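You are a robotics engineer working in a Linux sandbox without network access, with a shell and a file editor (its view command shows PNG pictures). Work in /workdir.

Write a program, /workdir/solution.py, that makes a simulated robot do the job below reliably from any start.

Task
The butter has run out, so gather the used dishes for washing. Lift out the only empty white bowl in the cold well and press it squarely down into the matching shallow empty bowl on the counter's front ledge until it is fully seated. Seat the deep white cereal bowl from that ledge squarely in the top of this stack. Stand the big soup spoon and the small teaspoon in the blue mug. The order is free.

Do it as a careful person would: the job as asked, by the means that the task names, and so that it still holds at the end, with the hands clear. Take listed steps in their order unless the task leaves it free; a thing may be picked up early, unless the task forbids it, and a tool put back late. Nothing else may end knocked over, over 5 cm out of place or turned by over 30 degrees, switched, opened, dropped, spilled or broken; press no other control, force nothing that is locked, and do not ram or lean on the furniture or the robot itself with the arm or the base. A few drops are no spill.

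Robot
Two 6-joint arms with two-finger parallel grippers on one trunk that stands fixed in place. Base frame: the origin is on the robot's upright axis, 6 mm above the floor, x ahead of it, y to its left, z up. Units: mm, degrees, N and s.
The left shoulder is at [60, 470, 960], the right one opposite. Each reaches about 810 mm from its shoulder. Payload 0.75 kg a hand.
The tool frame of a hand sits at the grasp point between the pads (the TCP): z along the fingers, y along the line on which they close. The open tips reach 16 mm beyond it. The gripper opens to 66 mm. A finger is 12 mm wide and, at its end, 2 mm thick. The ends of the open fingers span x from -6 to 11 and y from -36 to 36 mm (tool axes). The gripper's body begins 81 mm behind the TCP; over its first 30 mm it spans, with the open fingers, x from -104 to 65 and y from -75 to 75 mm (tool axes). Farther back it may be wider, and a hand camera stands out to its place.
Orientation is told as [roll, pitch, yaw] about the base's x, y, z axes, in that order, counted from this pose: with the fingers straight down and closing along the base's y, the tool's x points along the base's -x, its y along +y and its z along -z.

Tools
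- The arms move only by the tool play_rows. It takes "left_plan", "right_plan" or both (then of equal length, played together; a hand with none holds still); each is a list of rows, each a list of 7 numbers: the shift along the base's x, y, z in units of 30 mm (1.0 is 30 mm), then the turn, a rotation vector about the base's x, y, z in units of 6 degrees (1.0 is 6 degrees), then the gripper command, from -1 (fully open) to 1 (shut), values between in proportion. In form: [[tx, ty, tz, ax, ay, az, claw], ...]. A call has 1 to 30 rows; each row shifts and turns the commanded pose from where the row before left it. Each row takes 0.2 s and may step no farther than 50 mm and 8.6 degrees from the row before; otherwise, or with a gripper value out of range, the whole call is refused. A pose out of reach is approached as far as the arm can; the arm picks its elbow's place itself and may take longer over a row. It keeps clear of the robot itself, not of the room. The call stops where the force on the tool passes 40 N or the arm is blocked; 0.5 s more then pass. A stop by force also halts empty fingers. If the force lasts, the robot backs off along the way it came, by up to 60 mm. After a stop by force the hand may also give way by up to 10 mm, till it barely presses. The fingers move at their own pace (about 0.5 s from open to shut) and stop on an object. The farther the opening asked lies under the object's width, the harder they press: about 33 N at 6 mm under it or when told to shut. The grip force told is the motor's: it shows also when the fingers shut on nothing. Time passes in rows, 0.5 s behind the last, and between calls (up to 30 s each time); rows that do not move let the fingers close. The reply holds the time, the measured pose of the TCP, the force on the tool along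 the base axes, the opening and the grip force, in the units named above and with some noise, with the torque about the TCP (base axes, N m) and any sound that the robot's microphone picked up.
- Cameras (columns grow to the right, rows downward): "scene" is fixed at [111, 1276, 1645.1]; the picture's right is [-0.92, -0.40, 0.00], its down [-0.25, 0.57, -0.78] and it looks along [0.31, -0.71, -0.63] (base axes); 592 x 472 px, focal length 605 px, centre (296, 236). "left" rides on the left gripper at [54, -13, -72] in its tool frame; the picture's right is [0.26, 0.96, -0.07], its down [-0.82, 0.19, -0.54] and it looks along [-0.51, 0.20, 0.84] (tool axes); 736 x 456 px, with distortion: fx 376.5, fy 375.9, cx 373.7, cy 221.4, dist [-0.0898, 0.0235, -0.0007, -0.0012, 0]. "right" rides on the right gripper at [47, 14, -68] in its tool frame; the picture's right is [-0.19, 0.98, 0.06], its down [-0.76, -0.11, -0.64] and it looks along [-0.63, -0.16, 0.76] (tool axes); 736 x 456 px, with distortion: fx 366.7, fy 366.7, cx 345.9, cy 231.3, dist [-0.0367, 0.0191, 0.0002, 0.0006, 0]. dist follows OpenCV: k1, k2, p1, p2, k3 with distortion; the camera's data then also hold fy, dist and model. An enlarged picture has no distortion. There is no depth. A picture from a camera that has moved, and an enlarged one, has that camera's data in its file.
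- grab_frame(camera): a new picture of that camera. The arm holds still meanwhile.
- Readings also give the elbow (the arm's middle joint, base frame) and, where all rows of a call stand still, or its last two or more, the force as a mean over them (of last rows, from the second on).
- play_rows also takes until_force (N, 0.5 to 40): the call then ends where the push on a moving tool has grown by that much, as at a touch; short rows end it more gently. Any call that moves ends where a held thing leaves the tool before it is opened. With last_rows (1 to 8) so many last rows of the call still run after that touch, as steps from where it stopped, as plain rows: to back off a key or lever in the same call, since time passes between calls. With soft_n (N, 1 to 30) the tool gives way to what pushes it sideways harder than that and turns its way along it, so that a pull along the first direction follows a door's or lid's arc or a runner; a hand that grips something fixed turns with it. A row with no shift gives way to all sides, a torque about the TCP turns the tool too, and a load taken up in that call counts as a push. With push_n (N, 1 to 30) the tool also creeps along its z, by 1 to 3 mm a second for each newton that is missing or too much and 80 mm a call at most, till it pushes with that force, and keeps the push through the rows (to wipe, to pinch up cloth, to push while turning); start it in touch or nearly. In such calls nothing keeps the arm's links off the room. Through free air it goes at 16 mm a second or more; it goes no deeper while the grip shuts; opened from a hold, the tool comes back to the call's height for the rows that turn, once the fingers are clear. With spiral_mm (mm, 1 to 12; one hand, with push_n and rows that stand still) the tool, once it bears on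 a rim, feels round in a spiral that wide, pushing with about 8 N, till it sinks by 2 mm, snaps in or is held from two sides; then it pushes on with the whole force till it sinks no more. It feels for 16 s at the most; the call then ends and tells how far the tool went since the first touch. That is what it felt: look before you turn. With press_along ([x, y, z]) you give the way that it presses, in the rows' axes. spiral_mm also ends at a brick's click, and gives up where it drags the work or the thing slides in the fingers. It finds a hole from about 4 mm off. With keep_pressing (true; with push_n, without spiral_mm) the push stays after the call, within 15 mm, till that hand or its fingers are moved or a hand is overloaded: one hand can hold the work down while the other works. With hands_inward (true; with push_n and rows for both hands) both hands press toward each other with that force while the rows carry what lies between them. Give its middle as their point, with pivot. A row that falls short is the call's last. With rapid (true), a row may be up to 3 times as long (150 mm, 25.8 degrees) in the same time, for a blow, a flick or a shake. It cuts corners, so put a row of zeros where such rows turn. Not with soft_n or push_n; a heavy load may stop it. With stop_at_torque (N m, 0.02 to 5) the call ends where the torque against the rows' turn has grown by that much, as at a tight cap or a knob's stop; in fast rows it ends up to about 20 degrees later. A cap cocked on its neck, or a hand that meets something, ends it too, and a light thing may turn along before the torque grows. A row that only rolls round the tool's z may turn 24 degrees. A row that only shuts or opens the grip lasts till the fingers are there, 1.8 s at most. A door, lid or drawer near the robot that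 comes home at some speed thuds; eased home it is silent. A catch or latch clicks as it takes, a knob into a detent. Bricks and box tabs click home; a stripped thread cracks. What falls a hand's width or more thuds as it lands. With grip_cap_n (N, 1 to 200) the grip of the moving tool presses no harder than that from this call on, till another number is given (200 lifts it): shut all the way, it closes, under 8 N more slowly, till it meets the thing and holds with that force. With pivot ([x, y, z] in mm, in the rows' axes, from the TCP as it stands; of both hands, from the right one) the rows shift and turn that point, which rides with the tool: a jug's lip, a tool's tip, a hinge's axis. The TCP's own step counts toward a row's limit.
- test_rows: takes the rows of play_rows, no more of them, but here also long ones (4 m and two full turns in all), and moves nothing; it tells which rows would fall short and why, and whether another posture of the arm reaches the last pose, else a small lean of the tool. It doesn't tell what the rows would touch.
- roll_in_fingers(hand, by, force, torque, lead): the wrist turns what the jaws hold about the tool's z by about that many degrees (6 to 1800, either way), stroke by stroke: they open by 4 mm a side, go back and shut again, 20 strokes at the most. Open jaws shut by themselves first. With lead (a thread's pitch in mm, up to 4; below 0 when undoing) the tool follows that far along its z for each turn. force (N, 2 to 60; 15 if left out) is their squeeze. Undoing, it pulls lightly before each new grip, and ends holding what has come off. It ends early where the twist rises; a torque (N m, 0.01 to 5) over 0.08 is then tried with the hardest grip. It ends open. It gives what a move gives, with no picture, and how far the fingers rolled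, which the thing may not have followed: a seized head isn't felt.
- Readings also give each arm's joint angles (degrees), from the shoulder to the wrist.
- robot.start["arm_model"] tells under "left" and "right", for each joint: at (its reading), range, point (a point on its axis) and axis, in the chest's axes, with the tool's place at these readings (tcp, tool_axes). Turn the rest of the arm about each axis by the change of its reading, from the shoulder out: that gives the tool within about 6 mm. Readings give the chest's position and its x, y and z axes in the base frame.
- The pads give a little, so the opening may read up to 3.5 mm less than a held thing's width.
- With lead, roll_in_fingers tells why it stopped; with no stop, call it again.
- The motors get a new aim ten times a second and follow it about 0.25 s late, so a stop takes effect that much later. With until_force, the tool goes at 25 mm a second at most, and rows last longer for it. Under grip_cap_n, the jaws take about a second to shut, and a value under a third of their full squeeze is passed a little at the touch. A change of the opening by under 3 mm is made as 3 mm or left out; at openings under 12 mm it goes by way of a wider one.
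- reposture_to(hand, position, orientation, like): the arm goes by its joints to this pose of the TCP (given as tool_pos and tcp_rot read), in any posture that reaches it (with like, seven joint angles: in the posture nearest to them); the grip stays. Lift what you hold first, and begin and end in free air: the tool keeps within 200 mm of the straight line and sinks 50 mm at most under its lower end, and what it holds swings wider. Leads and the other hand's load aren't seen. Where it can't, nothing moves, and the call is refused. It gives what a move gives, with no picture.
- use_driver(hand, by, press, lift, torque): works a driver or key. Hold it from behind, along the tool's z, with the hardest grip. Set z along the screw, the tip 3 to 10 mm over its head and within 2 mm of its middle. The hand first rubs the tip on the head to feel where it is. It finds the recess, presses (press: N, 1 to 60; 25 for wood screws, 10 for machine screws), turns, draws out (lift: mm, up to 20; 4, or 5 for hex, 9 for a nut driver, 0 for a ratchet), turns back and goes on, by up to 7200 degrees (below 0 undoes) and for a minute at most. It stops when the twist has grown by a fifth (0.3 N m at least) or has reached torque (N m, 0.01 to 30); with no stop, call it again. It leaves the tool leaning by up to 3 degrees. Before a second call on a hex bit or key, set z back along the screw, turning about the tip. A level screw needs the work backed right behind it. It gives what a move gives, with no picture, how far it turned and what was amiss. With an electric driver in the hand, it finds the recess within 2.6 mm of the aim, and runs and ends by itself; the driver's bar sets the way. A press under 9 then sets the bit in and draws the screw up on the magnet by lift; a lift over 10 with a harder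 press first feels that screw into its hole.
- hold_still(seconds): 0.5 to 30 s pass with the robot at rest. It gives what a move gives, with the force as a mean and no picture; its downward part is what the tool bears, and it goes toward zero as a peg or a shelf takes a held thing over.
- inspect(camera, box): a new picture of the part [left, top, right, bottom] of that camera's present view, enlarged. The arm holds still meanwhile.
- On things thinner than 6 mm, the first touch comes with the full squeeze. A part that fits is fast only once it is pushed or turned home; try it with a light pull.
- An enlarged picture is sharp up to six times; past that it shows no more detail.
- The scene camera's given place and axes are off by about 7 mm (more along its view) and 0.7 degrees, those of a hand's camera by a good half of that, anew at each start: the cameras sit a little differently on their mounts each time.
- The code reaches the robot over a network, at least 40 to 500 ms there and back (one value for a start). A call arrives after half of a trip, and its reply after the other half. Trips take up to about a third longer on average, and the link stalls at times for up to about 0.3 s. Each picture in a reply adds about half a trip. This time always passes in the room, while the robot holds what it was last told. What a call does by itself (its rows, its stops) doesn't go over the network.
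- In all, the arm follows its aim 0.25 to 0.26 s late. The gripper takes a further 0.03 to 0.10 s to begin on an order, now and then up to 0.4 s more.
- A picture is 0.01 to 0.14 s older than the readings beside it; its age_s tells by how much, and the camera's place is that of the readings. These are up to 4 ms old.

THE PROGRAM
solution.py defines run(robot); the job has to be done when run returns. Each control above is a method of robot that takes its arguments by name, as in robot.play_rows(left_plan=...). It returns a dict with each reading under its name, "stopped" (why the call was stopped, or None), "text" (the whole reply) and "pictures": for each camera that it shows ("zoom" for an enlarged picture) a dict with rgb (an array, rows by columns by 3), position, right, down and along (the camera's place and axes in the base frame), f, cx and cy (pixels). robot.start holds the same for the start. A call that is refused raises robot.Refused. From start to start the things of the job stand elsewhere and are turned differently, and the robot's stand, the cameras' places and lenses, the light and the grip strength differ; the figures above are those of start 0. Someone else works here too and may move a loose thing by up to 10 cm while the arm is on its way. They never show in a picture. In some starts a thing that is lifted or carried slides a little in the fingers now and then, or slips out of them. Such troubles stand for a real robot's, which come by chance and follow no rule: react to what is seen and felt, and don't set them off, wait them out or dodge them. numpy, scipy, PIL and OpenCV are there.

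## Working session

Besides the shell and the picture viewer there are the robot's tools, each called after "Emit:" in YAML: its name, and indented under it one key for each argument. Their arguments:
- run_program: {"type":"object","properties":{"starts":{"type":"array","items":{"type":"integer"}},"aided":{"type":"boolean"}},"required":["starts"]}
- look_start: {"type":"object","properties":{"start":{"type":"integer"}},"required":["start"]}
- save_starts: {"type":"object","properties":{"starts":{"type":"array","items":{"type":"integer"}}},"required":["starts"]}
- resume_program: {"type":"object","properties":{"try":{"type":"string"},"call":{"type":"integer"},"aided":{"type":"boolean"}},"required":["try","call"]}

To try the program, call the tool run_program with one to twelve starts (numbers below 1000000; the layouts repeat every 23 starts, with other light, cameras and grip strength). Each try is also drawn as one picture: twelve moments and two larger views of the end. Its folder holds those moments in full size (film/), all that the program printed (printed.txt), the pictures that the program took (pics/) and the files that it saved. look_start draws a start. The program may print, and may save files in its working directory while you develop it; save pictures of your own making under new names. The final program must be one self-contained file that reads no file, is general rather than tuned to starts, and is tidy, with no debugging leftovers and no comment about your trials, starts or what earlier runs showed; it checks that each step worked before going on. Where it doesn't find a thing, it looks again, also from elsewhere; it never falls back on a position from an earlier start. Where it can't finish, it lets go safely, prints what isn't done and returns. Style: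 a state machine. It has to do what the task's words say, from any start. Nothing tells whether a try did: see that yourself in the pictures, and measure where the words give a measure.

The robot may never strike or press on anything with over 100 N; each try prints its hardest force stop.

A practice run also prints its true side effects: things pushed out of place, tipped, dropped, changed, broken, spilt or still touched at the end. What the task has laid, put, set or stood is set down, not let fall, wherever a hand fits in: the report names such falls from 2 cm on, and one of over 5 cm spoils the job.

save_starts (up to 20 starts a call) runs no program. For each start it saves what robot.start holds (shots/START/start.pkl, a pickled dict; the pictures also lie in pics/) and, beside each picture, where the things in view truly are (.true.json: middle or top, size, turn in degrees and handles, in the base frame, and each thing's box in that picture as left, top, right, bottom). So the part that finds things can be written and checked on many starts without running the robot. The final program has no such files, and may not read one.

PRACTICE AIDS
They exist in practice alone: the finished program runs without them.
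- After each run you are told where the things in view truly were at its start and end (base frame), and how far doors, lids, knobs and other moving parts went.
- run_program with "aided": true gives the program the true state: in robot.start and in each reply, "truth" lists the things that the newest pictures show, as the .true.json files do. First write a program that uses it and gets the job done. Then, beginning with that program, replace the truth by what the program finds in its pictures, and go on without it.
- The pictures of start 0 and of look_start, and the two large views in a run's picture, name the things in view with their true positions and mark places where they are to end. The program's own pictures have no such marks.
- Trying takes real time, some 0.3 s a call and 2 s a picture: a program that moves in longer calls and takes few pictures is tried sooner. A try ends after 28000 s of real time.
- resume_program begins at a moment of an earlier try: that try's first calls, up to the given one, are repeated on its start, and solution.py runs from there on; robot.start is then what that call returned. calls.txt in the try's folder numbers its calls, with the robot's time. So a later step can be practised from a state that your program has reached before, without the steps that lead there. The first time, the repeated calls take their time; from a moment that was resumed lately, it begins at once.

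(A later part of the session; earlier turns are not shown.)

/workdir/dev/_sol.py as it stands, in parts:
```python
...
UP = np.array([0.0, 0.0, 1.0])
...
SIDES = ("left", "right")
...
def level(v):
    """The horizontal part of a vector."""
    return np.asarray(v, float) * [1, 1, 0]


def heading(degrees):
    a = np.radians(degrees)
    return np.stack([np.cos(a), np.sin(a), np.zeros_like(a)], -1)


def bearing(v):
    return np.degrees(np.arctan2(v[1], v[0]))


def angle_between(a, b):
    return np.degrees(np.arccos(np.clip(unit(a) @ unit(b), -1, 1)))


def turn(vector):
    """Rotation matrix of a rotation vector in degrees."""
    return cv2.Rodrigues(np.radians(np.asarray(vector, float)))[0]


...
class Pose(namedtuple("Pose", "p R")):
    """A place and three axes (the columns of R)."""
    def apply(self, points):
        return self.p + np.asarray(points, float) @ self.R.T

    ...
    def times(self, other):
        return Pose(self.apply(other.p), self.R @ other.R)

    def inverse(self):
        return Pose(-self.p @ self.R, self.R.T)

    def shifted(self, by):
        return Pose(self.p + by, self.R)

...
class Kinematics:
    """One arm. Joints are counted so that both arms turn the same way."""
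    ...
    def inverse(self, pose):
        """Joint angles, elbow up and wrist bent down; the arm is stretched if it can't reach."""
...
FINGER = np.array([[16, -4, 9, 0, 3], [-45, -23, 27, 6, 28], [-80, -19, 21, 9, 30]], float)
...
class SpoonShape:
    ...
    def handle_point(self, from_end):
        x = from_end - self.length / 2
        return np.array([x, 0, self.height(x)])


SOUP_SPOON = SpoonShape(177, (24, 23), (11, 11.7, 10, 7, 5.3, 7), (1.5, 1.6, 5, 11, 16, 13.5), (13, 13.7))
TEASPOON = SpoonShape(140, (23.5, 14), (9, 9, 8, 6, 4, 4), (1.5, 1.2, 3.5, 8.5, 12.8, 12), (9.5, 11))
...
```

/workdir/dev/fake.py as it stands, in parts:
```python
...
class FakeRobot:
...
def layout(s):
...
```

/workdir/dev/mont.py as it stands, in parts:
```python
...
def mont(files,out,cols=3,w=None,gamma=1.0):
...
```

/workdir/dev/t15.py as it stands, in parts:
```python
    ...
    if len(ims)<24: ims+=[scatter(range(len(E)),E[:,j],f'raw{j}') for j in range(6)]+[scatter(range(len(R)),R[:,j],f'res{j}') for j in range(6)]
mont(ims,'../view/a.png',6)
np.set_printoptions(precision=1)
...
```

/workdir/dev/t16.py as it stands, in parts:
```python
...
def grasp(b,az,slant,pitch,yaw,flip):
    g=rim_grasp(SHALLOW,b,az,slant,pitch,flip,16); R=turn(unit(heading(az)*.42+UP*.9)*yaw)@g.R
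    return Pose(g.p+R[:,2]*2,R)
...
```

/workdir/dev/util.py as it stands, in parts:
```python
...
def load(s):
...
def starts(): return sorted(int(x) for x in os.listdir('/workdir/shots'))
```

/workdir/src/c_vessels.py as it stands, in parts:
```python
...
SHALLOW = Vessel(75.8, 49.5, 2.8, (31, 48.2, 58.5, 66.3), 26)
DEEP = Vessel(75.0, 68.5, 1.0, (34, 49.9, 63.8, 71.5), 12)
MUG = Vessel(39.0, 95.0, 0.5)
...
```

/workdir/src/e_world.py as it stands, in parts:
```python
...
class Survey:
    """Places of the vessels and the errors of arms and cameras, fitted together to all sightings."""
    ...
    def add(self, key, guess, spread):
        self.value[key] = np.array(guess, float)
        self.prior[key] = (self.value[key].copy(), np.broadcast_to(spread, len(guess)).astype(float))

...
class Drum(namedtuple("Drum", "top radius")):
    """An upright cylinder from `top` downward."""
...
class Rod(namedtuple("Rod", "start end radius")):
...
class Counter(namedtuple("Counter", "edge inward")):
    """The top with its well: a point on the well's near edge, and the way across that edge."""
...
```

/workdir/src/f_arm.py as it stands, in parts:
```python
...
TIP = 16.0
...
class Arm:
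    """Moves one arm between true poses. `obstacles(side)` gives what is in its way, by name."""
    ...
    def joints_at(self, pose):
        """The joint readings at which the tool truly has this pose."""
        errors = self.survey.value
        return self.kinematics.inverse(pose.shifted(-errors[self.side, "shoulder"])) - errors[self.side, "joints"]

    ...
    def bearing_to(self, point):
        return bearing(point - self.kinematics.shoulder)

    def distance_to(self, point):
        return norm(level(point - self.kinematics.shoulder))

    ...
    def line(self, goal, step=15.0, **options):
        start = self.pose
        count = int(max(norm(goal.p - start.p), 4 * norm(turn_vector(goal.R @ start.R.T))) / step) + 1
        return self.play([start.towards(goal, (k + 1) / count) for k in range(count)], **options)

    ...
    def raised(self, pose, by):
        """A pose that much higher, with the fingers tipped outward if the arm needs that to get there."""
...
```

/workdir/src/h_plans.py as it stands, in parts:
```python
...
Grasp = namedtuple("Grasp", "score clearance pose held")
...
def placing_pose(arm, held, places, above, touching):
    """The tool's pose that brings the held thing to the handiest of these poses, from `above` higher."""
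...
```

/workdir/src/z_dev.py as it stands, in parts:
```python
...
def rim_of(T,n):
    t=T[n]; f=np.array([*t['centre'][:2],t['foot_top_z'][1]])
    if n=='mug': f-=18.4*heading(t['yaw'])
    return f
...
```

```bash
cd /workdir && cat src/g_room.py src/h_plans.py src/z_dev.py
```

```text
# ------------------------------------------------------------------ looking round

def well_edge(pictures, middle, inward):
    """The well's near edge, where the dark ledge ends: a point on it and the way across."""
    angle, distance = bearing(inward), 130.0
    shades = [np.log(blur(picture.rgb.mean(2), 1.0) + 10) for picture in pictures]
    for angles, distances, step in ((np.arange(-45, 46, 1.5), np.arange(-70, 100, 3.0), 5.0),
                                    (np.arange(-2, 2.1, 0.25), np.arange(-6, 6.1, 0.5), 1.2)):
        ways = heading(angle + angles)[:, None, None]
        feet = middle - ways * (distance + distances)[:, None, None]
        lines = feet + np.cross(UP, ways) * np.arange(-250, 251, 10.0)[:, None]
        score, count = 0, 1
        for picture, shade in zip(pictures, shades):
            before, beyond = lines - ways * step, lines + ways * step
            seen = picture.sees(before) & picture.sees(beyond) & (((feet - picture.pose.p) * ways).sum(-1) > 0)
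            rise = np.clip(picture.sample(shade, beyond) - picture.sample(shade, before), -1.5, 1.5)
            score, count = score + (rise * seen).sum(2), count + seen.sum(2)
        best = np.unravel_index(score.argmax(), score.shape)
        if score[best] < 0.3 * count[best] + 5:
            raise Setback("the well's edge is not seen")
        angle, distance = angle + angles[best[0]], distance + distances[best[1]]
    return middle - heading(angle) * distance, heading(angle)


def mug_handle(pictures, mug):
    """The way the mug's handle points: where it is blue beside the mug in all pictures."""
    bend = np.radians(np.arange(-60, 61, 20))[:, None, None]
    points = mug.rim + AROUND * (MUG.radius + 4 + 27 * np.cos(bend)) + UP * (29 * np.sin(bend) - 42)
    blue, count = 0, 3
    for picture in pictures:
        seen = picture.without([mug.hull]).sees(points)
        blue += (np.clip(blueness(picture.sample(blur(picture.rgb, 1.0), points)), -0.05, 0.15) * seen).sum(0)
        count += seen.sum(0)
    return AROUND[gaussian_filter1d(blue / count, 2, mode="wrap").argmax()]


class Room:
    """Takes the pictures and keeps track of where things are."""

    def __init__(self, robot):
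        self.robot = robot
        self.survey = Survey({side: Kinematics(robot.start, side) for side in SIDES})
        self.arms = {side: Arm(robot, side, self.survey, self.obstacles) for side in SIDES}
        self.scene = Picture(robot.start["pictures"]["scene"], "scene")
        self.base = Dish(self.survey, "shallow bowl", SHALLOW)
        self.cereal = Dish(self.survey, "cereal bowl", DEEP)
        self.butter = Dish(self.survey, "butter bowl", SHALLOW, WELL_GUESS)
        self.mug = Dish(self.survey, "blue mug", MUG)
        self.dishes = [self.base, self.cereal, self.butter, self.mug]
        self.counter, self.handle, self.others = None, None, {}

    @property
    def known(self):
        return [dish for dish in self.dishes if dish.known]

    def on_counter(self, point):
        return level(point) + UP * self.survey.counter

    def obstacles(self, side):
        things = {dish.name: Drum(dish.rim, dish.shape.radius) for dish in self.known}
        things["counter"] = self.counter or Drum(self.on_counter(UP), 5000)
        if self.mug.known and self.handle is not None:
            for down in (22, 45, 66):
                root = self.mug.rim - UP * down
                things["handle", down] = Rod(root, root + self.handle * (MUG.radius + 25), 15)
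        other = next(arm for arm in self.arms.values() if arm.side != side)
        _, elbow, wrist = other.kinematics.chain(other.told_joints)
        return {**things, **self.others, "other arm": Rod(elbow, wrist, 50),
                "other hand": Rod(wrist, other.told.apply([0, 0, -80]), 120)}

    def shoot(self, camera, box=None):
        if box:
            data = self.robot.inspect(camera=camera, box=box)["pictures"]["zoom"]
        else:
            data = self.robot.grab_frame(camera=camera)["pictures"][camera]
        arm = self.arms.get(camera)
        picture = Picture(data, camera, arm.told, arm.told_joints, arm.gap) if arm else Picture(data, camera)
        picture.pose = self.survey.camera_pose(picture)
        return picture

    def zoom(self, point, half):
        """An enlarged picture of the scene camera's, `half` to each side of a point."""
        self.scene.pose = self.survey.camera_pose(self.scene)
        reach = np.minimum(half / self.scene.pixel_size(point) / self.scene.size[1], 0.49) * self.scene.size
        middle = np.clip(self.scene.project(point), reach, self.scene.size - reach)
        return self.shoot("scene", [int(v) for v in (*(middle - reach), *(middle + reach))])

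    def look(self, arm, target, distance, *angles):
        arm.travel(arm.view_of(target, distance, *angles))
        return self.shoot(arm.side)

    def is_free(self, rim, dish):
        return all(norm(level(rim - other.rim)) > 0.8 * (dish.shape.radius + other.shape.radius)
                   or abs(rim[2] - other.rim[2]) > 90 for other in self.known if other is not dish)

    def spot_dishes(self, picture, centre, half):
        """Searches a picture for the dishes whose places aren't known."""
        for dish in self.dishes:
            if dish.known:
                continue
            if self.base.known:
                centre, half = self.base.rim, 520
            at = self.on_counter(centre) + UP * dish.height
            if dish is self.mug:
                fits = filter(None, [mug_in(picture, at, half)])
            elif dish.height < 0:
                fits = [fit for score, fit, empty in bowls_in(picture, [SHALLOW], at, half)
                        if empty and score > 0.25 and self.is_free(picture.onto(fit.pose.p, at[2] + 145), dish)]
            else:
                fits = [fit for score, fit, _ in bowls_in(picture, [SHALLOW, DEEP], at, half) if score > 0.42]
            for fit in fits:
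                if not dish.known and self.is_free(fit.pose.p, dish):
                    dish.put(fit.pose.p, dish.height, 2 if dish is self.mug else 15)
                    dish.note(picture, fit)

    def clear_of_ledge(self, picture):
        """The picture without what the ledge hides of the well."""
        if self.counter is None:
            return picture
        tile = np.array([[0, 0], [0, 40], [-150, 0], [-150, 40]]) + [2, 0]
        axes = np.array([self.counter.inward, self.counter.along])
        return picture.without([self.counter.edge + (tile + [0, y]) @ axes for y in range(-240, 240, 40)])

    def sight(self, dish, picture, reach, rise, least=0.4):
        """How a picture shows a dish that is within `reach` of its known place, or None."""
        if dish.height < 0:
            picture = self.clear_of_ledge(picture)
        if picture.sees(rings(dish.rim, [dish.shape.radius])).mean() < least - reach / 300:
            return None
        for _, rim in ring_candidates(picture, dish.shape, dish.rim, reach, rise, 3):
            fit = fit_vessel(picture, dish.shape, rim)
            if (fit and fit.seen > least and fit.support > 0.65 and self.is_free(fit.pose.p, dish)
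                    and abs(fit.pose.p[2] - dish.rim[2]) < 2 * rise + 10
                    and (dish.height > 0 or roughness(picture, dish.shape, fit.pose.p) < 0.11)):
                return fit
        return None

    def observe(self, picture, dishes, reach=115.0, rise=10.0, least=0.4):
        """Learns from a picture where these dishes stand. Returns those that it shows."""
        fits = {dish: self.sight(dish, picture, reach, rise, least) for dish in dishes}
        notes = {dish: dish.note(picture, fit) for dish, fit in fits.items() if fit}
        self.survey.solve()
        for dish, sighting in notes.items():
            if norm(np.cross(self.survey.difference(sighting)[:3], unit(dish.rim - picture.pose.p))) > 5:
                self.survey.sightings = [s for s in self.survey.sightings if s is not sighting]
                dish.put(sighting.fit.pose.p, dish.height, 2)
                dish.note(picture, sighting.fit)
                self.survey.solve()
        picture.pose = self.survey.camera_pose(picture)
        return list(notes)

    def calibrate(self, arm):
        """Looks at the ledge from several sides, which shows the errors of the arm's readings."""
        standing = [dish for dish in self.known if dish.height > 0]
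        nearest = sorted(standing, key=lambda dish: abs(arm.distance_to(dish.rim) - 450))
        pictures = []
        for k, view in enumerate(((330, 0, 15, 0), (300, 65, 0, 20), (270, 110, 30, 0),
                                  (280, -10, -5, -22), (270, -75, 25, -10), (250, 0, 35, 15))):
            pictures.append(self.look(arm, nearest[k % len(nearest)].rim, *view))
            self.observe(pictures[-1], standing, *((70, 30) if k < 2 else (115, 10)))
        for picture in pictures:
            picture.pose = self.survey.camera_pose(picture)
        return pictures


# ------------------------------------------------------------------ choosing grasps

BITE = 19.0  # how far the fingertips reach past a bowl's rim
RIM_GAP = 40.0

# `pose` is the tool's; `held` is the thing's pose in the tool frame once the fingers have squared it up.
Grasp = namedtuple("Grasp", "score clearance pose held")


def rim_pinch(dish, flip, azimuth, steeper, pitch, skew):
    """The tool's pose to pinch a bowl's wall, and how it then holds the bowl.

    The pads are `steeper` than the wall and `skew` to the rim, and the fingers are pitched in their plane.
    """
    out, around = heading(azimuth), heading(azimuth + 90)
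    wall = turn(around * dish.shape.slant)
    closing = flip * wall @ out
    fingers = turn(closing * pitch) @ wall @ -UP
    square = np.column_stack([np.cross(closing, fingers), closing, fingers])
    R = turn(wall @ UP * skew) @ turn(-around * steeper) @ square
    lip, past = out * (dish.shape.radius - 2), BITE / np.cos(np.radians(pitch)) ** 0.5 - TIP
    return Pose(dish.rim + lip + R[:, 2] * past, R), Pose(lip + fingers * past, square).inverse()


def bowl_grasp(arm, dish):
    """The best way for this arm to pinch a bowl: clear of things, and as square to the wall as can be."""
    obstacles = arm.obstacles(arm.side)

    def rated(flip, angles):
        pose, held = rim_pinch(dish, flip, *angles)
        slack = arm.slack(pose)
        if slack < 0.5:
            return Grasp(-1000 - arm.distance_to(pose.apply([0, 0, -200])), -1000, pose, held)
        clearance = arm.clearance([pose, arm.raised(pose, 50)], obstacles, RIM_GAP, [dish.name, "food"]).min()
        score = 30 * np.tanh(clearance / 16) + min(clearance, 0) + min(slack, 12) / 4
        return Grasp(score - np.abs(angles) @ [0, 0.25, 0.1, 0.2], clearance, pose, held)

    seeds = [(flip, np.array(angles, float)) for flip, *angles in itertools.product(
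        (1, -1), range(0, 360, 15), (0, 25), range(-45, 46, 15), (0,))]
    seeds.sort(key=lambda seed: -rated(*seed).score)
    chance, results = np.random.default_rng(0), []
    for flip, angles in seeds[:5]:
        best = rated(flip, angles)
        for spread in np.geomspace(9, 1, 220):
            tried = np.clip(angles + chance.normal(0, spread, 4), [-720, -10, -50, -25], [720, 45, 50, 25])
            grasp = rated(flip, tried)
            if grasp.score > best.score:
                best, angles = grasp, tried
        results.append(best)
    return max(results, key=lambda grasp: grasp.score)


def placing_pose(arm, held, places, above, touching):
    """The tool's pose that brings the held thing to the handiest of these poses, from `above` higher."""
    obstacles, best, best_score = arm.obstacles(arm.side), None, -np.inf
    for place in places:
        pose = place.times(held.inverse())
        way = [pose.shifted(UP * by) for by in (0, above / 2, above)]
        slack = arm.slack(*way)
        if slack > 2:
            clearance = arm.clearance(way, obstacles, arm.gap + 14, touching).min()
            score = min(clearance, 30) + min(slack, 25) - np.abs(arm.joints_at(pose) - arm.told_joints).max() / 12
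            if clearance > 3 and score > best_score:
                best, best_score = place, score
    if best is None:
        raise Setback(f"the {arm.side} arm has no room to set it down")
    return best


import pickle, time
np.set_printoptions(precision=1, suppress=True, linewidth=220)
def log(*a):
    with open('log.txt','a') as f: print(*a,file=f)
def truth_of(r):
    T={}
    for t in r.get('truth') or []:
        if 'centre' in t:
            if t['name']=='mug' and abs(t['foot_top_z'][1]-t['foot_top_z'][0]-95)>2 and 'mug' in T: continue
            if t['name']=='mug' and 'mug' in T and 'spare bowl' in T and norm(np.subtract(t['centre'],T['spare bowl']['centre']))>norm(np.subtract(T['mug']['centre'],T['spare bowl']['centre'])): continue
            T[t['name']]=t
    return T
def rim_of(T,n):
    t=T[n]; f=np.array([*t['centre'][:2],t['foot_top_z'][1]])
    if n=='mug': f-=18.4*heading(t['yaw'])
    return f
TN={'shallow bowl':'spare bowl','blue mug':'mug'}
_play=Arm.play
def play(self,poses,rest=0,**o):
    r=_play(self,poses,rest,**o)
    log('   play',self.side[0],len(poses),o or '','at',self.pose.p,'err',(self.pose.p-poses[-1].p) if len(poses) else '',turn_vector(self.pose.R@poses[-1].R.T) if len(poses) else '','F',self.force,'gap',self.gap,r or '')
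    return r
Arm.play=play
_sight=Room.sight
def sight(self,dish,picture,*a):
    f=_sight(self,dish,picture,*a)
    if f: log('   sight',picture.camera,dish.name,f'{f.support:.2f} {f.seen:.2f}',f.pose.p-dish.rim,turn_vector(f.pose.R)[:2])
    return f
Room.sight=sight
def report(room,T):
    log('ERR',*[f'{d.place} {d.rim-rim_of(T,TN.get(d.name,d.name))}' for d in room.known if TN.get(d.name,d.name) in T],'counter',round(room.survey.counter,1))
def survey_all(robot):
    T=truth_of(robot.start); room=Room(robot)
    room.spot_dishes(room.scene,np.array([500.,0,0]),1000); report(room,T)
    room.survey.solve()
    for d in room.known: room.observe(room.zoom(d.rim,d.shape.radius+45),[d],40,25)
    report(room,T)
    if room.base.height>room.cereal.height:
        a,b=room.base.rim,room.cereal.rim
        room.survey.sightings=[s for s in room.survey.sightings if s.size not in (room.base.name,room.cereal.name)]
        for d,r in ((room.base,b),(room.cereal,a)): d.put(r,d.shape.height,15)
        for d in (room.base,room.cereal): room.observe(room.zoom(d.rim,d.shape.radius+45),[d],40,25)
        report(room,T)
    arm=min(room.arms.values(),key=lambda a:a.distance_to(room.butter.rim))
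    for o in room.arms.values():
        if o is not arm: o.travel(Pose(o.kinematics.shoulder+[240,0,200],FINGERS_DOWN),60)
    pics=room.calibrate(arm); report(room,T)
    way=np.cross(room.cereal.rim-room.mug.rim,UP); way*=np.sign(way@(room.butter.rim-room.base.rim))
    room.counter=Counter(*well_edge([p.without([d.hull for d in room.known if d.height>0]) for p in pics],room.on_counter(room.butter.rim),way))
    room.handle=mug_handle(pics,room.mug)
    for v in ((330,0,10,0),(300,0,15,15)):
        pics.append(room.look(arm,room.butter.rim,*v)); room.observe(pics[-1],room.known)
    report(room,T)
    log('WALL',room.counter.beyond_edge(room.butter.rim),bearing(room.counter.inward),'handle',bearing(room.handle),T['mug']['yaw'],room.survey.value[arm.side,'joints'])
    return room,arm
def save(room,name):
    robot=room.robot
    pickle.dump((room.survey.value,room.survey.prior,[(d.place,d.known) for d in room.dishes],tuple(room.counter),room.handle,[(s.camera,tuple(s.told),s.joints,tuple(s.pose),s.place,s.size,(tuple(s.fit.pose),*s.fit[1:]),s.whiten) for s in room.survey.sightings]),open(name,'wb'))

def tell(room,tag,at,names=('butter bowl','spare bowl','cereal bowl'),half=150):
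    robot=room.robot; got={}
    class R:
        def inspect(s,**k): got['r']=robot.inspect(**k); return got['r']
    room.robot=R(); pic=room.zoom(at,half); room.robot=robot
    T=truth_of(got['r']); tell.n=getattr(tell,'n',0)+1
    cv2.imwrite(f'z{tell.n:02d}_{tag}.png',pic.rgb[...,::-1].astype(np.uint8))
    log('TRUE',tag,*[f"{n[:4]} {T[n]['centre']} yaw {T[n]['yaw']} tilt {T[n]['tilt']} z {T[n]['foot_top_z']}" for n in names if n in T])
    return pic,T
def snap(room,arm,tag):
    pic=room.shoot(arm.side); tell.n=getattr(tell,'n',0)+1
    cv2.imwrite(f'z{tell.n:02d}_{tag}.png',pic.rgb[...,::-1].astype(np.uint8)); return pic

def stack(room,arm,dish,rise,force=None):
    robot=room.robot
    g=bowl_grasp(arm,dish)
    if force:
        az=bearing(room.counter.inward); g=Grasp(0,0,*rim_pinch(dish,1,az+force[0],*force[1:]))
    log('grasp',g.score,g.clearance,arm.clearance([g.pose],room.obstacles(arm.side),40,[dish.name,'food']),g.pose.p,arm.joints_at(g.pose),'bowl will turn',turn_vector(g.pose.times(g.held).R))
    b=dish.rim; arm.opening=RIM_GAP; nm=(dish.name,'spare bowl')
    arm.travel(arm.raised(g.pose,150),20)
    for h in (110,75,45,20,6,0): arm.line(arm.raised(g.pose,h),20)
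    snap(room,arm,'open')
    held=Pose(g.held.p+g.pose.R.T@(g.pose.p-arm.pose.p)*[1,0,1],g.held.R)
    arm.grip(0); arm.play([],rest=3); tell(room,'shut',b,nm); dish.known=False
    for h in (25,60,120,200 if b[2]<880 else 100):
        arm.line(arm.raised(g.pose,h),12)
        if h in (60,): tell(room,f'up{h}',b+UP*h,nm)
    arm.load=np.pad(dish.shape.hull(held),((0,0),(0,1)))
    s=room.base.rim+UP*rise
    place=placing_pose(arm,held,[Pose(s,turn([0,0,a])) for a in range(0,360,10)],80,[room.base.name,'counter']); tool=place.times(held.inverse())
    arm.travel(tool.shifted(UP*85),20); arm.settle(tool.shifted(UP*65),3)
    pic,T=tell(room,'over',s+UP*40,nm); hp=snap(room,arm,'over'); log('expect',arm.pose.times(held).apply([0,0,-dish.shape.height/2]))
    pickle.dump((pic.__dict__|dict(pose=tuple(pic.pose),told=0),hp.__dict__|dict(pose=tuple(hp.pose),told=0,tool=0),tuple(arm.pose),tuple(held),T,room.base.rim),open(f'held_{dish.name[0]}.pkl','wb'))
    for h in (40,28,20,14,10) + ((6,3) if rise>10 else ()): arm.line(tool.shifted(UP*h),8)
    tell(room,'down',s,nm)
    arm.grip(14); tell(room,'open',s,nm)
    arm.line(arm.pose.shifted(-arm.pose.R[:,2]*50),6); arm.line(arm.raised(arm.pose,60)); tell(room,'out',s,nm)
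    arm.load=np.zeros((0,4)); arm.opening=0
    R=turn([0,0,arm.bearing_to(s)])@FINGERS_DOWN
    arm.travel(Pose(s+UP*50,R),20); floor=s-UP*(dish.shape.height-6-TIP)
    for h in (25,12,6,3,0,-3): arm.line(Pose(floor+UP*h,R),8)
    tell(room,'touch',s,nm)
    for n in (10,28):
        r=robot.play_rows(**{arm.side+'_plan':[[0,0,0,0,0,0,1]]*15},push_n=n); arm.read(r); log('push',n,arm.pose.p-floor,arm.force,[l for l in r['text'].split('\n') if not l.startswith(('left','right','chest'))])
    tell(room,'pressed',s,nm)
    arm.settle(Pose(s+UP*80,R),8); tell(room,'end',s,half=90)
def run(robot):
    room,arm=survey_all(robot)
    b=room.butter.rim
    room.others['cc']=Drum(b-165*room.counter.along+UP*35,76); room.others['food']=Drum(b-UP*10,1000)
    try:
        stack(room,arm,room.butter,6,(67,45,-27,4) if arm.side=='right' else (80,26,-40,22) if b[0]<680 else None)
        stack(room,arm,room.cereal,34)
    except Setback as e: log('SETBACK',e)
    arm.travel(Pose(arm.kinematics.shoulder+[240,0,200],FINGERS_DOWN))
```

View /workdir/start0/pics/000_scene.png

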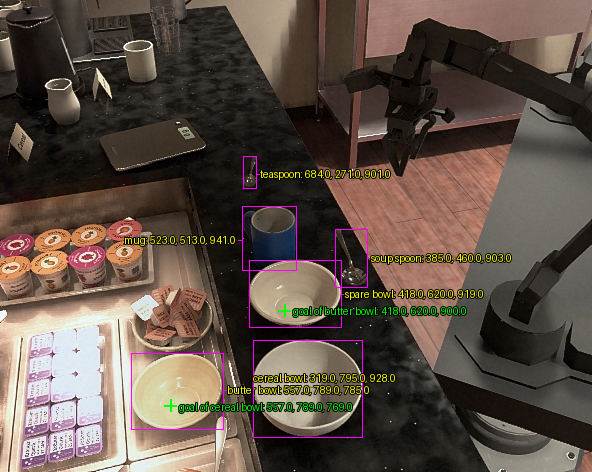

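```bash
cd /workdir && ls . dev runs view | head -150; cat dev/lib.py dev/util.py dev/fake.py dev/mont.py; cat shots/0/pics/*scene*.true.json | head -c 3000
```

```text
.:
__pycache__
build.sh
dev
pics
runs
shots
solution.py
src
start0
view

dev:
_sol.py
cal_all.pkl
cams.py
core0.py
exp1.py
exp2.py
exp_base.py
fake.py
fit0.py
fit1.py
fit2.py
lib.py
mont.py
rows.pkl
summ.py
summ2.py
t1.py
t10.py
t11.py
t12.py
t13.py
t14.py
t15.py
t16.py
t2.py
t3.py
t4.py
t5.py
t6.py
t7.py
t8.py
t9.py
util.py
views.pkl
views2.pkl
z_grasp1.py

runs:
003_start4
004_start1
004_start16
004_start4
005_start1
005_start19
005_start5
005_start9
006_start1
006_start5
007_start13
007_start5
008_start5
009_start1
009_start16
009_start5

view:
a.png
b.png
m_hand.png
m_scene0.png
m_scene1.png
import glob
src=''.join(open(f).read() for f in sorted(glob.glob('/workdir/src/[a-y]_*.py')))
open('/workdir/dev/_sol.py','w').write(src)
from _sol import *
from util import *
from mont import mont
np.set_printoptions(precision=2,suppress=True,linewidth=200)
def rim_of(T,n):
    t=T[n]; f=np.array([*t['centre'][:2],t['foot_top_z'][1]])
    if n=='mug': f[:2]-=18.4*np.array([np.cos(np.radians(t['yaw'])),np.sin(np.radians(t['yaw']))])
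    return f
def draw(im,pic,P,col=(0,255,0)):
    for u in pic.project(P).reshape(-1,2):
        x,y=np.rint(np.clip(u,-9,9999)).astype(int)
        if 0<=x<im.shape[1] and 0<=y<im.shape[0]: im[y,x]=col
def bright(pic,g=.6): return (255*(pic.rgb/255)**g).astype(np.uint8)
def scatter(x,y,title='',w=270,h=200):
    im=np.full((h,w,3),255,np.uint8); x=np.array(x); y=np.array(y)
    X=lambda v:int(10+(w-20)*(v-x.min())/(np.ptp(x)+1e-9)); Y=lambda v:int(h-10-(h-34)*(v-y.min())/(np.ptp(y)+1e-9))
    cv2.line(im,(X(0),0),(X(0),h),(200,200,200)); cv2.line(im,(0,Y(0)),(w,Y(0)),(200,200,200)); cv2.rectangle(im,(0,0),(w-1,h-1),(0,0,0))
    col=cv2.applyColorMap(np.linspace(0,255,len(x)).astype(np.uint8)[None],cv2.COLORMAP_JET)[0][:,::-1]
    for a,b,c in zip(x,y,col): cv2.circle(im,(X(a),Y(b)),2,tuple(int(v*.8) for v in c),-1)
    cv2.putText(im,f'{title} x{x.min():.2f}..{x.max():.2f} y{y.min():.2f}..{y.max():.2f}',(3,12),0,.38,(0,0,0)); return im
import json,pickle,os
import numpy as np
def load(s):
    st=pickle.load(open(f'/workdir/shots/{s}/start.pkl','rb'))
    T={}
    for c in ['scene','left','right']:
        for t in json.load(open(f'/workdir/shots/{s}/pics/000_{c}.true.json'))['things']:
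            if 'centre' in t:
                if t['name']=='mug' and 'mug' in T:
                    T.setdefault('mugs',[T['mug']]).append(t)
                T.setdefault(t['name'],t)
    if 'mugs' in T:
        T['mug']=min(T.pop('mugs'),key=lambda m:np.linalg.norm(np.array(m['centre'])-T['spare bowl']['centre']))
    return st,T
def starts(): return sorted(int(x) for x in os.listdir('/workdir/shots'))
from lib import *
import json
def counter_dir(s):
    for k in (s,s+23,s-23):
        if k in starts():
            st,T=load(k)
            for t in T.values():
                if 'switch' in t['name']: return np.cross(unit(t['axis']),UP)
                if 'thermostat' in t['name']: return unit(t['axis'])
                if 'drawer' in t['name']: return -unit(t['axis'])
    return heading(load(s)[1]['butter bowl']['yaw']+90)
class FakeRobot:
    def __init__(s,st): s.start=st
def layout(s):
    T={}
    for k in (s+23,s):
        if k in starts(): st,t=load(k); dz=t['butter bowl']['centre'][2]; T.update(t)
    u=counter_dir(s); v=np.cross(UP,u); zc=T['mug']['foot_top_z'][0]; b=rim_of(T,'butter bowl')
    sw=np.array(T['fridge switch']['centre']) if 'fridge switch' in T else b-378*u-250*v
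    edge=level(b)-u*((b-sw)@u-284.6)+UP*zc; cc=edge+95*u-v*((b-sw)@v-85); cc[2]=b[2]
    return st,T,Counter(edge,u,b[2]-10),cc
import sys
from PIL import Image, ImageDraw
import numpy as np
def mont(files,out,cols=3,w=None,gamma=1.0):
    ims=[Image.open(f).convert('RGB') if isinstance(f,str) else Image.fromarray(f) for f in files]
    w=w or ims[0].width
    ims=[i.resize((w,int(i.height*w/i.width)),Image.LANCZOS) for i in ims]
    h=max(i.height for i in ims)
    M=Image.new('RGB',(w*min(cols,len(ims)),h*((len(ims)+cols-1)//cols)))
    for k,i in enumerate(ims):
        if gamma!=1: i=Image.fromarray((255*(np.array(i)/255.)**gamma).astype(np.uint8))
        if isinstance(files[k],str): ImageDraw.Draw(i).text((3,3),files[k].split('/')[-1],fill=(0,255,0))
        M.paste(i,((k%cols)*w,(k//cols)*h))
    M.save(out)
if __name__=='__main__':
    mont(sys.argv[5:],sys.argv[1],int(sys.argv[2]),int(sys.argv[3]),float(sys.argv[4]))
{"time_s": 0.0, "things": [{"name": "butter bowl", "centre": [557.0, 789.0, 785.0], "size": [147.0, 145.0, 50.0], "yaw": -49.0, "tilt": 0, "foot_top_z": [760.0, 809.0], "box": [131, 353, 223, 429]}, {"name": "spare bowl", "top": [418.0, 620.0, 900.0], "size": [59.0, 59.0], "yaw": -54.0}, {"name": "cereal bowl", "centre": [319.0, 795.0, 928.0], "size": [150.0, 148.0, 68.0], "yaw": 67.0, "tilt": 0, "foot_top_z": [894.0, 962.0], "box": [253, 340, 362, 437]}, {"name": "butter bowl", "top": [557.0, 789.0, 766.0], "size": [59.0, 59.0], "yaw": -49.0}, {"name": "soup spoon", "centre": [385.0, 460.0, 903.0], "size": [177.0, 45.0, 18.0], "yaw": 122.0, "tilt": 0, "foot_top_z": [894.0, 912.0], "handles": [[398.0, 439.0, 903.0]], "box": [335, 229, 367, 287]}, {"name": "teaspoon", "centre": [684.0, 271.0, 901.0], "size": [140.0, 29.0, 14.0], "yaw": 113.0, "tilt":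 0, "foot_top_z": [894.0, 908.0], "handles": [[691.0, 254.0, 901.0]], "box": [243, 156, 256, 188]}, {"name": "mug", "centre": [523.0, 513.0, 941.0], "size": [116.0, 78.0, 95.0], "yaw": -17.0, "tilt": 0, "foot_top_z": [894.0, 989.0], "handles": [[575.0, 498.0, 949.0]], "box": [242, 206, 296, 270]}, {"name": "spare bowl", "centre": [418.0, 620.0, 919.0], "size": [147.0, 145.0, 50.0], "yaw": -54.0, "tilt": 0, "foot_top_z": [894.0, 943.0], "box": [249, 260, 341, 327]}, {"name": "fridge switch", "centre": [425.0, 352.0, 786.0], "moves": "turns", "axis": [-0.64, 0.77, 0.0], "pivot": [428.0, 354.0, 786.0], "now": 10.0, "shut_open": [-10.0, 10.0]}, {"name": "fridge thermostat", "centre": [474.0, 282.0, 784.0], "handles": [[472.0, 280.0, 784.0]], "moves": "turns", "axis": [0.77, 0.64, 0.0], "pivot": [484.0, 290.0, 784.0], "now": -25.0, "shut_open": [-75.0, 75.0]}]}
```

```bash
cd /workdir && sed -i 's/Counter(edge,u,b\[2\]-10)/Counter(edge,u)/' dev/fake.py && sed -i 's/(34, 49.9, 63.8, 71.5), 12)/(34, 49.9, 63.8, 71.5), 18)/' src/c_vessels.py && cat dev/t16.py dev/t6.py && cd dev && python -c "
from lib import *
import collections
S=collections.defaultdict(set)
for s in starts():
    st,T=load(s)
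    for n,t in T.items():
        if 'size' in t: S[n].add((tuple(t['size']),t.get('tilt')))
    print(s,[n for n in ('soup spoon','teaspoon') if n not in T],end='; ')
for n in S: print(n,S[n])
"
```

```text
from fake import *
from scipy.optimize import minimize
import sys
def grasp(b,az,slant,pitch,yaw,flip):
    g=rim_grasp(SHALLOW,b,az,slant,pitch,flip,16); R=turn(unit(heading(az)*.42+UP*.9)*yaw)@g.R
    return Pose(g.p+R[:,2]*2,R)
for s in range(int(sys.argv[1]),23,2):
    st,T,C,cc=layout(s); K={k:Kinematics(st,k) for k in SIDES}; S=Survey(K); b=rim_of(T,'butter bowl'); u=C.inward
    O={'counter':C,'cc':Drum(cc+UP*35,76),'mug':Drum(rim_of(T,'mug'),45),**{n:Drum(rim_of(T,n),75) for n in ['spare bowl','cereal bowl']}}
    a=Arm(FakeRobot(st),'left' if b[1]>0 else 'right',S,None); out=f"{s} {a.distance_to(b):.0f} wall {C.beyond_edge(b):.0f}{'' if 'fridge switch' in T else '?'}"
    for tag,lo,ymax,drop,push in [('s15',15,0,0,0),('s0y',0,25,0,0),('nocer',0,25,1,0),('neg',-20,25,0,0),('push',0,25,0,1),('push nocer',0,25,1,1)]:
        OO={k:o for k,o in O.items() if not(drop and k=='cereal bowl')}; bb=b+push*(u*(118-C.beyond_edge(b))-C.along*5)
        def f(x):
            g=grasp(bb,bearing(u)+x[0],*x[1:],1); span=norm(g.p-g.R[:,2]*a.kinematics.hand-a.kinematics.shoulder)
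            return -a.clearance([g],OO,gap=30,touching=['counter'])[0]+5*max(span-603,0)+20*max(a.joints_at(g)[1]-69,0)
        r=min((minimize(f,x0,method='SLSQP',bounds=[(40,130),(lo,30),(-60,10),(-ymax,ymax+.01)],options=dict(maxiter=60,eps=.05)) for x0 in ([80,lo+3,-30,0],[100,lo+3,-40,-ymax/2],[70,lo+3,-30,ymax/2])),key=lambda r:r.fun)
        out+=f' | {tag} {-r.fun:.0f} {np.round(r.x).astype(int)}'
        if -r.fun>18: break
    print(out)
from lib import *
import time
ALL=pickle.load(open('cal_all.pkl','rb'))
PAR={'soup spoon':[176,24,23,11.5,11.5,10,7,5,6,1.5,2,6,11.5,16.5,13,12,13],'teaspoon':[140,23,14,9,9,8,5.5,4,4.5,1.2,1.6,4.8,9,13,10,9,10]}
mk=lambda z:SpoonShape(z[0],z[1:3],z[3:9],z[9:15],z[15:17])
for n,shape in [('soup spoon',SOUP_SPOON),('teaspoon',TEASPOON)]:
  tq=[];fq=[];oq=[];good=[]
  for s,(S,D,T,pics) in ALL.items():
    off=D['mug'].rim-rim_of(T,'mug'); c=np.array(T[n]['centre'])+off; c[2]=S.counter; P=Pose(c,turn([0,0,T[n]['yaw']]))
    oc=np.array(T['teaspoon' if n[0]=='s' else 'soup spoon']['centre'])+off
    for p in pics:
        if p.sees(P.apply(shape.outline)).mean()<.85: continue
        t0=time.time(); F=spoons_in(p,shape,c,200,lambda g:np.ones(g.shape[:2],bool)); q=0
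        for f in F:
            if norm(f.pose.p-c)<10 and angle_between(f.pose.R[:,0],P.R[:,0])<10:
                if q==0: q=f.quality; good.append([p,f.pose,q])
            elif norm(f.pose.p-oc)<45: oq.append(f.quality)
            elif norm(f.pose.p-c)>45: fq.append(f.quality)
        tq.append((round(float(q),2),round(float(p.pixel_size(c)),1),round(float(unit(p.pose.p-c)[2]),1),p.camera[0]))
  print(n,time.time()-t0,sorted(tq),'\nfalse',np.sort(fq)[-6:],'other',np.sort(oq)[-6:])
  z=np.array(PAR[n],float); z0=z.copy(); good=[g for g in good if g[2]>.5 and g[0].pixel_size(g[1].p)<1]
  for it in range(6):
    sh=mk(z); Ds=[(mk(z+.01*e).outline-sh.outline)*100 for e in np.eye(17)]; N=17+4*len(good); H=np.eye(N)*.1; b=np.zeros(N); H[9,9]+=100; b[:17]=(z0-z)*np.diag(H)[:17]
    for i,(p,P,q) in enumerate(good):
        px=p.pixel_size(P.p); o,st,seen=edge_offsets(p,P.apply(sh.outline),sh.normals@P.R.T,2,px); v=P.local(p.pose.p)-sh.outline
        n3=sh.normals.copy(); n3[:,2]=-(sh.normals*v).sum(1)/v[:,2]
        J=np.zeros((len(o),N)); J[:,:17]=np.array([(d*n3).sum(1) for d in Ds]).T; J[:,17+4*i:21+4*i]=np.column_stack([n3[:,:2],np.radians(np.cross(sh.outline,sh.normals)[:,2]),0*o])
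        w=seen*(st>.05)/(1+(o/.6)**2)**2/px**2; H+=J.T*w@J; b+=J.T*w@o
    d=np.linalg.solve(H,b); z+=d[:17]
    for i,g in enumerate(good): e=d[17+4*i:]; g[1]=g[1].times(Pose(np.array([e[0],e[1],0]),turn([0,0,e[2]])))
  print(np.round(z,1).tolist())
0 []; 1 []; 2 []; 3 []; 4 []; 5 []; 6 []; 7 []; 8 []; 9 []; 10 []; 11 []; 12 []; 13 []; 14 []; 15 []; 16 []; 17 []; 18 []; 19 []; 20 []; 21 []; 22 []; 23 []; 24 []; 25 []; 26 []; 27 []; 28 []; 29 []; 30 []; 31 []; 32 []; 33 []; 34 []; 35 []; 36 []; 37 []; 38 []; 39 []; butter bowl {((147.0, 145.0, 50.0), 0)}
cereal bowl {((150.0, 148.0, 68.0), 0)}
soup spoon {((177.0, 45.0, 18.0), 0)}
teaspoon {((140.0, 29.0, 14.0), 0)}
mug {((116.0, 78.0, 95.0), 0)}
spare bowl {((147.0, 145.0, 50.0), 0)}
side plate {((200.0, 197.0, 20.0), 0)}
tumbler {((79.0, 77.0, 85.0), 0), ((86.0, 84.0, 90.0), 0), ((77.0, 75.0, 86.0), 0), ((80.0, 78.0, 98.0), 0)}
serving fork {((190.0, 26.0, 15.0), 174)}
cream cheese portion {((47.0, 41.0, 16.0), 25), ((47.0, 41.0, 16.0), 61)}
kitchen scale {((170.0, 220.0, 18.0), 0)}
```

```bash
cd /workdir && cat >> src/h_plans.py <<'EOF'
HANDLE_GAP = 36.0
HANDLE_SHARE = 0.29  # where a spoon is pinched, as a share of its length from the handle's end
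MUG_DEPTH, MUG_BORE = 88.0, 35.0


def handle_pinch(shape, flip, pitch, roll=0.0):
    """The tool's pose in a lying spoon's frame: tips on the counter, fingers pitched towards the head."""
    fingers, closing = turn([roll, 0, 0]) @ turn([0, -pitch, 0]) @ -UP, turn([roll, 0, 0]) @ [0, flip, 0]
    R = np.column_stack([np.cross(closing, fingers), closing, fingers])
    heel = [FINGER[0, 2] if flip * pitch > 0 else FINGER[0, 1], 0, TIP]
    return Pose(np.array([(HANDLE_SHARE - 0.5) * shape.length, 0, 0]) - R @ heel, R)


def standing_poses(shape, foot, mug):
    """Poses of a spoon with its tip at `foot` and its back leaning towards the mug's wall, all round."""
    poses = []
    for way in heading(np.arange(0, 360, 10.0)):
        room = MUG_BORE - 6 - (foot - mug.rim) @ way - shape.tip[2]
        R = turn([0, 0, bearing(-way)]) @ turn([0, 90 - np.degrees(np.arctan2(room, MUG_DEPTH)), 0])
        poses.append(Pose(foot - R @ shape.tip, R))
    return poses


def spoon_grasp(arm, spoon, mug):
    """The best way for this arm to pinch a spoon's handle so that it can then stand it in the mug."""
    obstacles, grasps = arm.obstacles(arm.side), []
    places = standing_poses(spoon.shape, mug.rim - UP * MUG_DEPTH, mug)
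    for flip, pitch in itertools.product((1, -1), (35, 30, 25, 20, 10, 1)):
        pinch = handle_pinch(spoon.shape, flip, pitch)
        pose = spoon.pose.times(pinch)
        way = [pose, pose.shifted(UP * 60)]
        clearance = arm.clearance(way, obstacles, HANDLE_GAP, ["counter", spoon.name]).min()
        at_mug = max(arm.slack(place.times(pinch), place.times(pinch).shifted(UP * (MUG_DEPTH + 25)))
                     for place in places)
        slack = min(arm.slack(*way), at_mug)
        score = min(clearance, 35) + min(slack, 15) - abs(pitch - 28) / 3
        grasps.append(Grasp(score if slack > 2 and clearance > 4 else -1000, clearance, pose, pinch.inverse()))
    return max(grasps, key=lambda grasp: grasp.score)


EOF
cat > dev/t17.py <<'EOF'
from fake import *
import types,time
for s in starts()[:40]:
    st,T=load(s); _,_,C,cc=layout(s); K={k:Kinematics(st,k) for k in SIDES}; S=Survey(K); zc=T['mug']['foot_top_z'][0]; S.value['counter'][0]=zc
    C=Counter(level(C.edge)+UP*zc,C.inward); m=rim_of(T,'mug')
    O={'counter':Drum(UP*zc,5000),'mug':Drum(m,39),**{n:Drum(rim_of(T,n)+UP*33,75) for n in ['spare bowl']}}
    for d in (22,45,66): O['h',d]=Rod(m-UP*d,m-UP*d+heading(T['mug']['yaw'])*64,15)
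    mug=types.SimpleNamespace(rim=m); out=f'{s} main {"l" if T["butter bowl"]["centre"][1]>0 else "r"}'
    for n,sh in (('teaspoon',TEASPOON),('soup spoon',SOUP_SPOON)):
        sp=types.SimpleNamespace(name=n,shape=sh,pose=Pose(level(T[n]['centre'])+UP*zc,turn([0,0,T[n]['yaw']]))); out+=' || '+n[:3]
        for side in SIDES:
            a=Arm(FakeRobot(st),side,S,lambda s:O); g=spoon_grasp(a,sp,mug)
            if g.score>-999:
                a.load=np.pad(g.held.apply(sh.outline),((0,0),(0,1))); a.gap=8; a.told_joints=a.joints_at(g.pose)
                try:
                    P=placing_pose(a,g.held,standing_poses(sh,m-UP*88,mug),113,['mug','counter',('h',22),('h',45),('h',66)]); t=P.times(g.held.inverse())
                    r=f'pl {a.slack(t,t.shifted(UP*113)):.0f} dq {np.abs(a.joints_at(t)-a.told_joints).max():.0f}'
                except Setback: r='NOPLACE'
                out+=f' |{side[0]} d{a.distance_to(g.pose.p):.0f}/{a.distance_to(m):.0f} sc {g.score:.0f} cl {g.clearance:.0f} p {angle_between(g.pose.R[:,2],-UP)*np.sign(g.held.R[0,0]):.0f} {r}'
    print(out)
EOF
cd dev && OMP_NUM_THREADS=1 python t17.py
```

```text
0 main l || tea || sou |l d347/448 sc 49 cl 40 p -30 pl 29 dq 69
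1 main r || tea || sou |r d425/365 sc 41 cl 43 p -1 pl 28 dq 75
2 main r || tea |r d376/438 sc 49 cl 39 p -25 pl 27 dq 77 || sou |r d237/438 sc 49 cl 42 p -30 pl 33 dq 88
3 main l || tea |l d430/520 sc 28 cl 22 p -1 pl 27 dq 76 || sou |r d449/727 sc 39 cl 76 p -1 pl 13 dq 92
4 main l || tea |r d562/705 sc 35 cl 86 p 10 pl 11 dq 70 || sou |l d498/617 sc 47 cl 54 p -20 pl 20 dq 71
5 main l || tea |r d565/693 sc 35 cl 30 p -10 pl 22 dq 81 || sou |r d494/693 sc 44 cl 70 p -10 pl 15 dq 75
6 main r || tea |r d444/382 sc 49 cl 41 p -30 pl 28 dq 91 || sou |r d233/382 sc 49 cl 40 p -30 pl 29 dq 81
7 main r || tea |r d483/356 sc 44 cl 88 p 10 pl 40 dq 111 || sou |r d198/356 sc 49 cl 36 p -30 pl 29 dq 73
8 main l || tea |l d532/579 sc 49 cl 44 p -30 pl 37 dq 70 || sou
9 main l || tea || sou |l d413/486 sc 34 cl 28 p -1 pl 27 dq 77
10 main r || tea || sou |r d540/287 sc 41 cl 76 p -1 pl 35 dq 92
11 main l || tea |l d527/593 sc 20 cl 14 p 1 pl 29 dq 83 || sou
12 main l || tea |r d383/712 sc 43 cl 71 p -10 pl 14 dq 132 || sou |l d543/512 sc 41 cl 78 p -1 pl 37 dq 186 |r d506/712 sc 41 cl 78 p -1 pl 16 dq 92
13 main l || tea |r d504/602 sc 49 cl 45 p -30 pl 27 dq 66 || sou |r d481/602 sc 27 cl 21 p -1 pl 32 dq 190
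14 main l || tea |l d680/534 sc 44 cl 39 p -35 pl 28 dq 105 |r d555/728 sc 36 cl 79 p -1 pl 11 dq 94 || sou |l d420/534 sc 33 cl 21 p -35 pl 36 dq 76
15 main l || tea |r d509/621 sc 41 cl 37 p -1 pl 30 dq 88 || sou |r d475/621 sc 49 cl 45 p -30 pl 15 dq 64
16 main l || tea || sou |l d310/534 sc 44 cl 40 p -10 pl 25 dq 80
17 main l || tea |l d376/539 sc 44 cl 47 p -10 pl 35 dq 77 || sou |r d491/728 sc 34 cl 80 p -1 pl 8 dq 87
18 main r || tea |r d386/393 sc 49 cl 45 p -30 pl 32 dq 78 || sou |r d241/393 sc 49 cl 45 p -30 pl 31 dq 68
19 main l || tea |l d472/463 sc 49 cl 43 p -30 pl 28 dq 81 || sou |l d282/463 sc 49 cl 43 p -30 pl 30 dq 76
20 main l || tea |l d383/406 sc 41 cl 36 p -1 pl 34 dq 77 || sou |l d289/406 sc 49 cl 39 p -30 pl 25 dq 70
21 main l || tea |l d542/384 sc 41 cl 61 p -1 pl 47 dq 93 || sou
22 main l || tea |r d468/552 sc 48 cl 36 p 30 pl 33 dq 64 || sou |l d468/718 sc 39 cl 42 p -1 pl 11 dq 98
23 main l || tea || sou |l d347/448 sc 49 cl 40 p -30 pl 29 dq 69
24 main r || tea || sou |r d425/365 sc 41 cl 43 p -1 pl 28 dq 75
25 main r || tea |r d376/438 sc 49 cl 35 p -25 pl 27 dq 77 || sou |r d238/438 sc 49 cl 43 p -30 pl 33 dq 88
26 main l || tea |l d430/520 sc 28 cl 22 p -1 pl 27 dq 76 || sou |r d449/726 sc 39 cl 78 p -1 pl 13 dq 92
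27 main l || tea |r d562/705 sc 36 cl 88 p 10 pl 11 dq 70 || sou |l d498/617 sc 47 cl 54 p -20 pl 20 dq 71
28 main l || tea |r d565/693 sc 35 cl 30 p -10 pl 22 dq 81 || sou |r d493/693 sc 44 cl 69 p -10 pl 15 dq 75
29 main r || tea |r d445/382 sc 49 cl 45 p -30 pl 28 dq 91 || sou |r d233/382 sc 49 cl 40 p -30 pl 29 dq 81
30 main r || tea |r d483/356 sc 44 cl 88 p 10 pl 40 dq 111 || sou |r d198/356 sc 49 cl 36 p -30 pl 29 dq 73
31 main l || tea |l d532/579 sc 49 cl 48 p -30 pl 37 dq 70 || sou
32 main l || tea || sou |l d413/486 sc 34 cl 28 p -1 pl 27 dq 77
33 main r || tea || sou |r d540/287 sc 41 cl 80 p -1 pl 35 dq 92
34 main l || tea |l d528/594 sc 20 cl 14 p 1 pl 29 dq 83 || sou
35 main l || tea |r d383/712 sc 43 cl 73 p -10 pl 14 dq 132 || sou |l d543/512 sc 41 cl 78 p -1 pl 37 dq 186 |r d506/712 sc 41 cl 78 p -1 pl 16 dq 92
36 main l || tea |r d504/602 sc 49 cl 40 p -30 pl 27 dq 66 || sou |r d481/602 sc 26 cl 20 p -1 pl 32 dq 190
37 main l || tea |l d680/534 sc 44 cl 38 p -35 pl 28 dq 105 |r d555/727 sc 36 cl 77 p -1 pl 11 dq 94 || sou |l d420/534 sc 33 cl 21 p -35 pl 24 dq 68
38 main l || tea |r d508/621 sc 41 cl 39 p -1 pl 30 dq 88 || sou |r d475/621 sc 49 cl 43 p -30 pl 15 dq 64
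39 main l || tea || sou |l d310/534 sc 44 cl 40 p -10 pl 25 dq 80
```

```bash
cd /workdir && cat > dev/t18.py <<'EOF'
from fake import *
import types,time
ims=[]
for s in range(23):
    st,T=load(s); _,_,C,cc=layout(s); K={k:Kinematics(st,k) for k in SIDES}; S=Survey(K); zc=T['mug']['foot_top_z'][0]; S.value['counter'][0]=zc
    m=rim_of(T,'mug')
    O={'counter':Drum(UP*zc,5000),'mug':Drum(m,39),**{n:Drum(rim_of(T,n)+UP*33,75) for n in ['spare bowl']}}
    for d in (22,45,66): O['h',d]=Rod(m-UP*d,m-UP*d+heading(T['mug']['yaw'])*64,15)
    im=np.full((190,380,3),255,np.uint8); X=lambda p:(int(190-p[1]/5.3),int(180-p[0]/5.3))
    for k in K.values(): cv2.circle(im,X(k.shoulder),6,(0,0,0),-1); cv2.circle(im,X(k.shoulder),int(570/5.3),(200,200,200),1)
    for n,c in (('spare bowl',(0,150,0)),('cereal bowl',(150,150,0)),('butter bowl',(200,100,0))): cv2.circle(im,X(rim_of(T,n)),14,c,1)
    cv2.circle(im,X(m),7,(0,0,255),-1); cv2.line(im,X(m),X(m+heading(T['mug']['yaw'])*76),(0,0,255),2)
    for o in (0,-290): cv2.line(im,X(C.edge+o*C.inward-2000*C.along),X(C.edge+o*C.inward+2000*C.along),(120,120,120),1)
    if 'kitchen scale' in T: t=T['kitchen scale']; cv2.polylines(im,[np.array([X(np.array(t['centre'])+turn([0,0,t['yaw']])@[a*85,b*110,0]) for a,b in((1,1),(1,-1),(-1,-1),(-1,1))])],True,(0,0,0))
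    cv2.putText(im,str(s),(3,14),0,.5,(0,0,0)); cv2.rectangle(im,(0,0),(379,189),(0,0,0)); ims.append(im)
    for n,sh in (('teaspoon',TEASPOON),('soup spoon',SOUP_SPOON)):
        P=Pose(level(T[n]['centre'])+UP*zc,turn([0,0,T[n]['yaw']])); out=f'{s} {n[:3]}'
        cv2.fillPoly(im,[np.array([X(p) for p in P.apply(sh.outline)])],(255,0,0))
        if (s,n[0]) not in ((0,'t'),(1,'t'),(8,'s'),(9,'t'),(10,'t'),(11,'s'),(16,'t'),(21,'s')): continue
        for side in SIDES:
            a=Arm(FakeRobot(st),side,S,lambda s:O); ok=[]
            for flip,p,r in itertools.product((1,-1),range(-39,42,5),range(-30,31,5)):
                pose=P.times(handle_pinch(sh,flip,p,r))
                if a.slack(pose,a.raised(pose,40))>3 and a.clearance([pose],O,36,['counter'])[0]>8: ok.append((abs(r)+abs(p-28)/4,flip,p,r))
            out+=f' |{side[0]} d{a.distance_to(P.apply(sh.handle_point(45))):.0f}/{a.distance_to(m):.0f} yaw {(T[n]["yaw"]-a.bearing_to(P.p)+180)%360-180:.0f} {min(ok)[1:] if ok else None}'
        print(out)
mont(ims,'../view/a.png',4)
print(K['left'].__dict__)
EOF
cd dev && OMP_NUM_THREADS=1 python t18.py
```

```text
0 tea |l d672/448 yaw 131 (1, -39, 0) |r d958/1084 yaw 63 None
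1 tea |l d1073/1136 yaw -55 None |r d266/365 yaw -105 (-1, -24, 0)
8 sou |l d787/579 yaw 129 None |r d533/788 yaw 40 (-1, 26, 0)
9 tea |l d640/486 yaw -156 (1, -19, 0) |r d740/910 yaw 116 None
10 tea |l d893/1063 yaw -6 None |r d261/287 yaw -93 None
11 sou |l d650/593 yaw 72 (-1, 26, -15) |r d558/725 yaw -25 (-1, 26, 0)
16 tea |l d616/534 yaw 70 (-1, 36, 0) |r d655/834 yaw -22 (-1, 26, 0)
21 sou |l d337/384 yaw -167 (1, -29, 0) |r d991/938 yaw 118 None
{'shoulder': array([ 59.9, 470.1, 960.1]), 'upper': np.float64(305.82159832163586), 'fore': np.float64(299.95748032012807), 'hand': np.float64(199.70913849896803), 'signs': array([-1.,  1.,  1., -1.,  1., -1.]), 'limits': array([[-175.,  175.],
       [-104.,   70.],
       [   2.,  178.],
       [-175.,  175.],
       [-105.,  126.],
       [-175.,  175.]]), 'crank': np.float64(11.22872655367323)}
```

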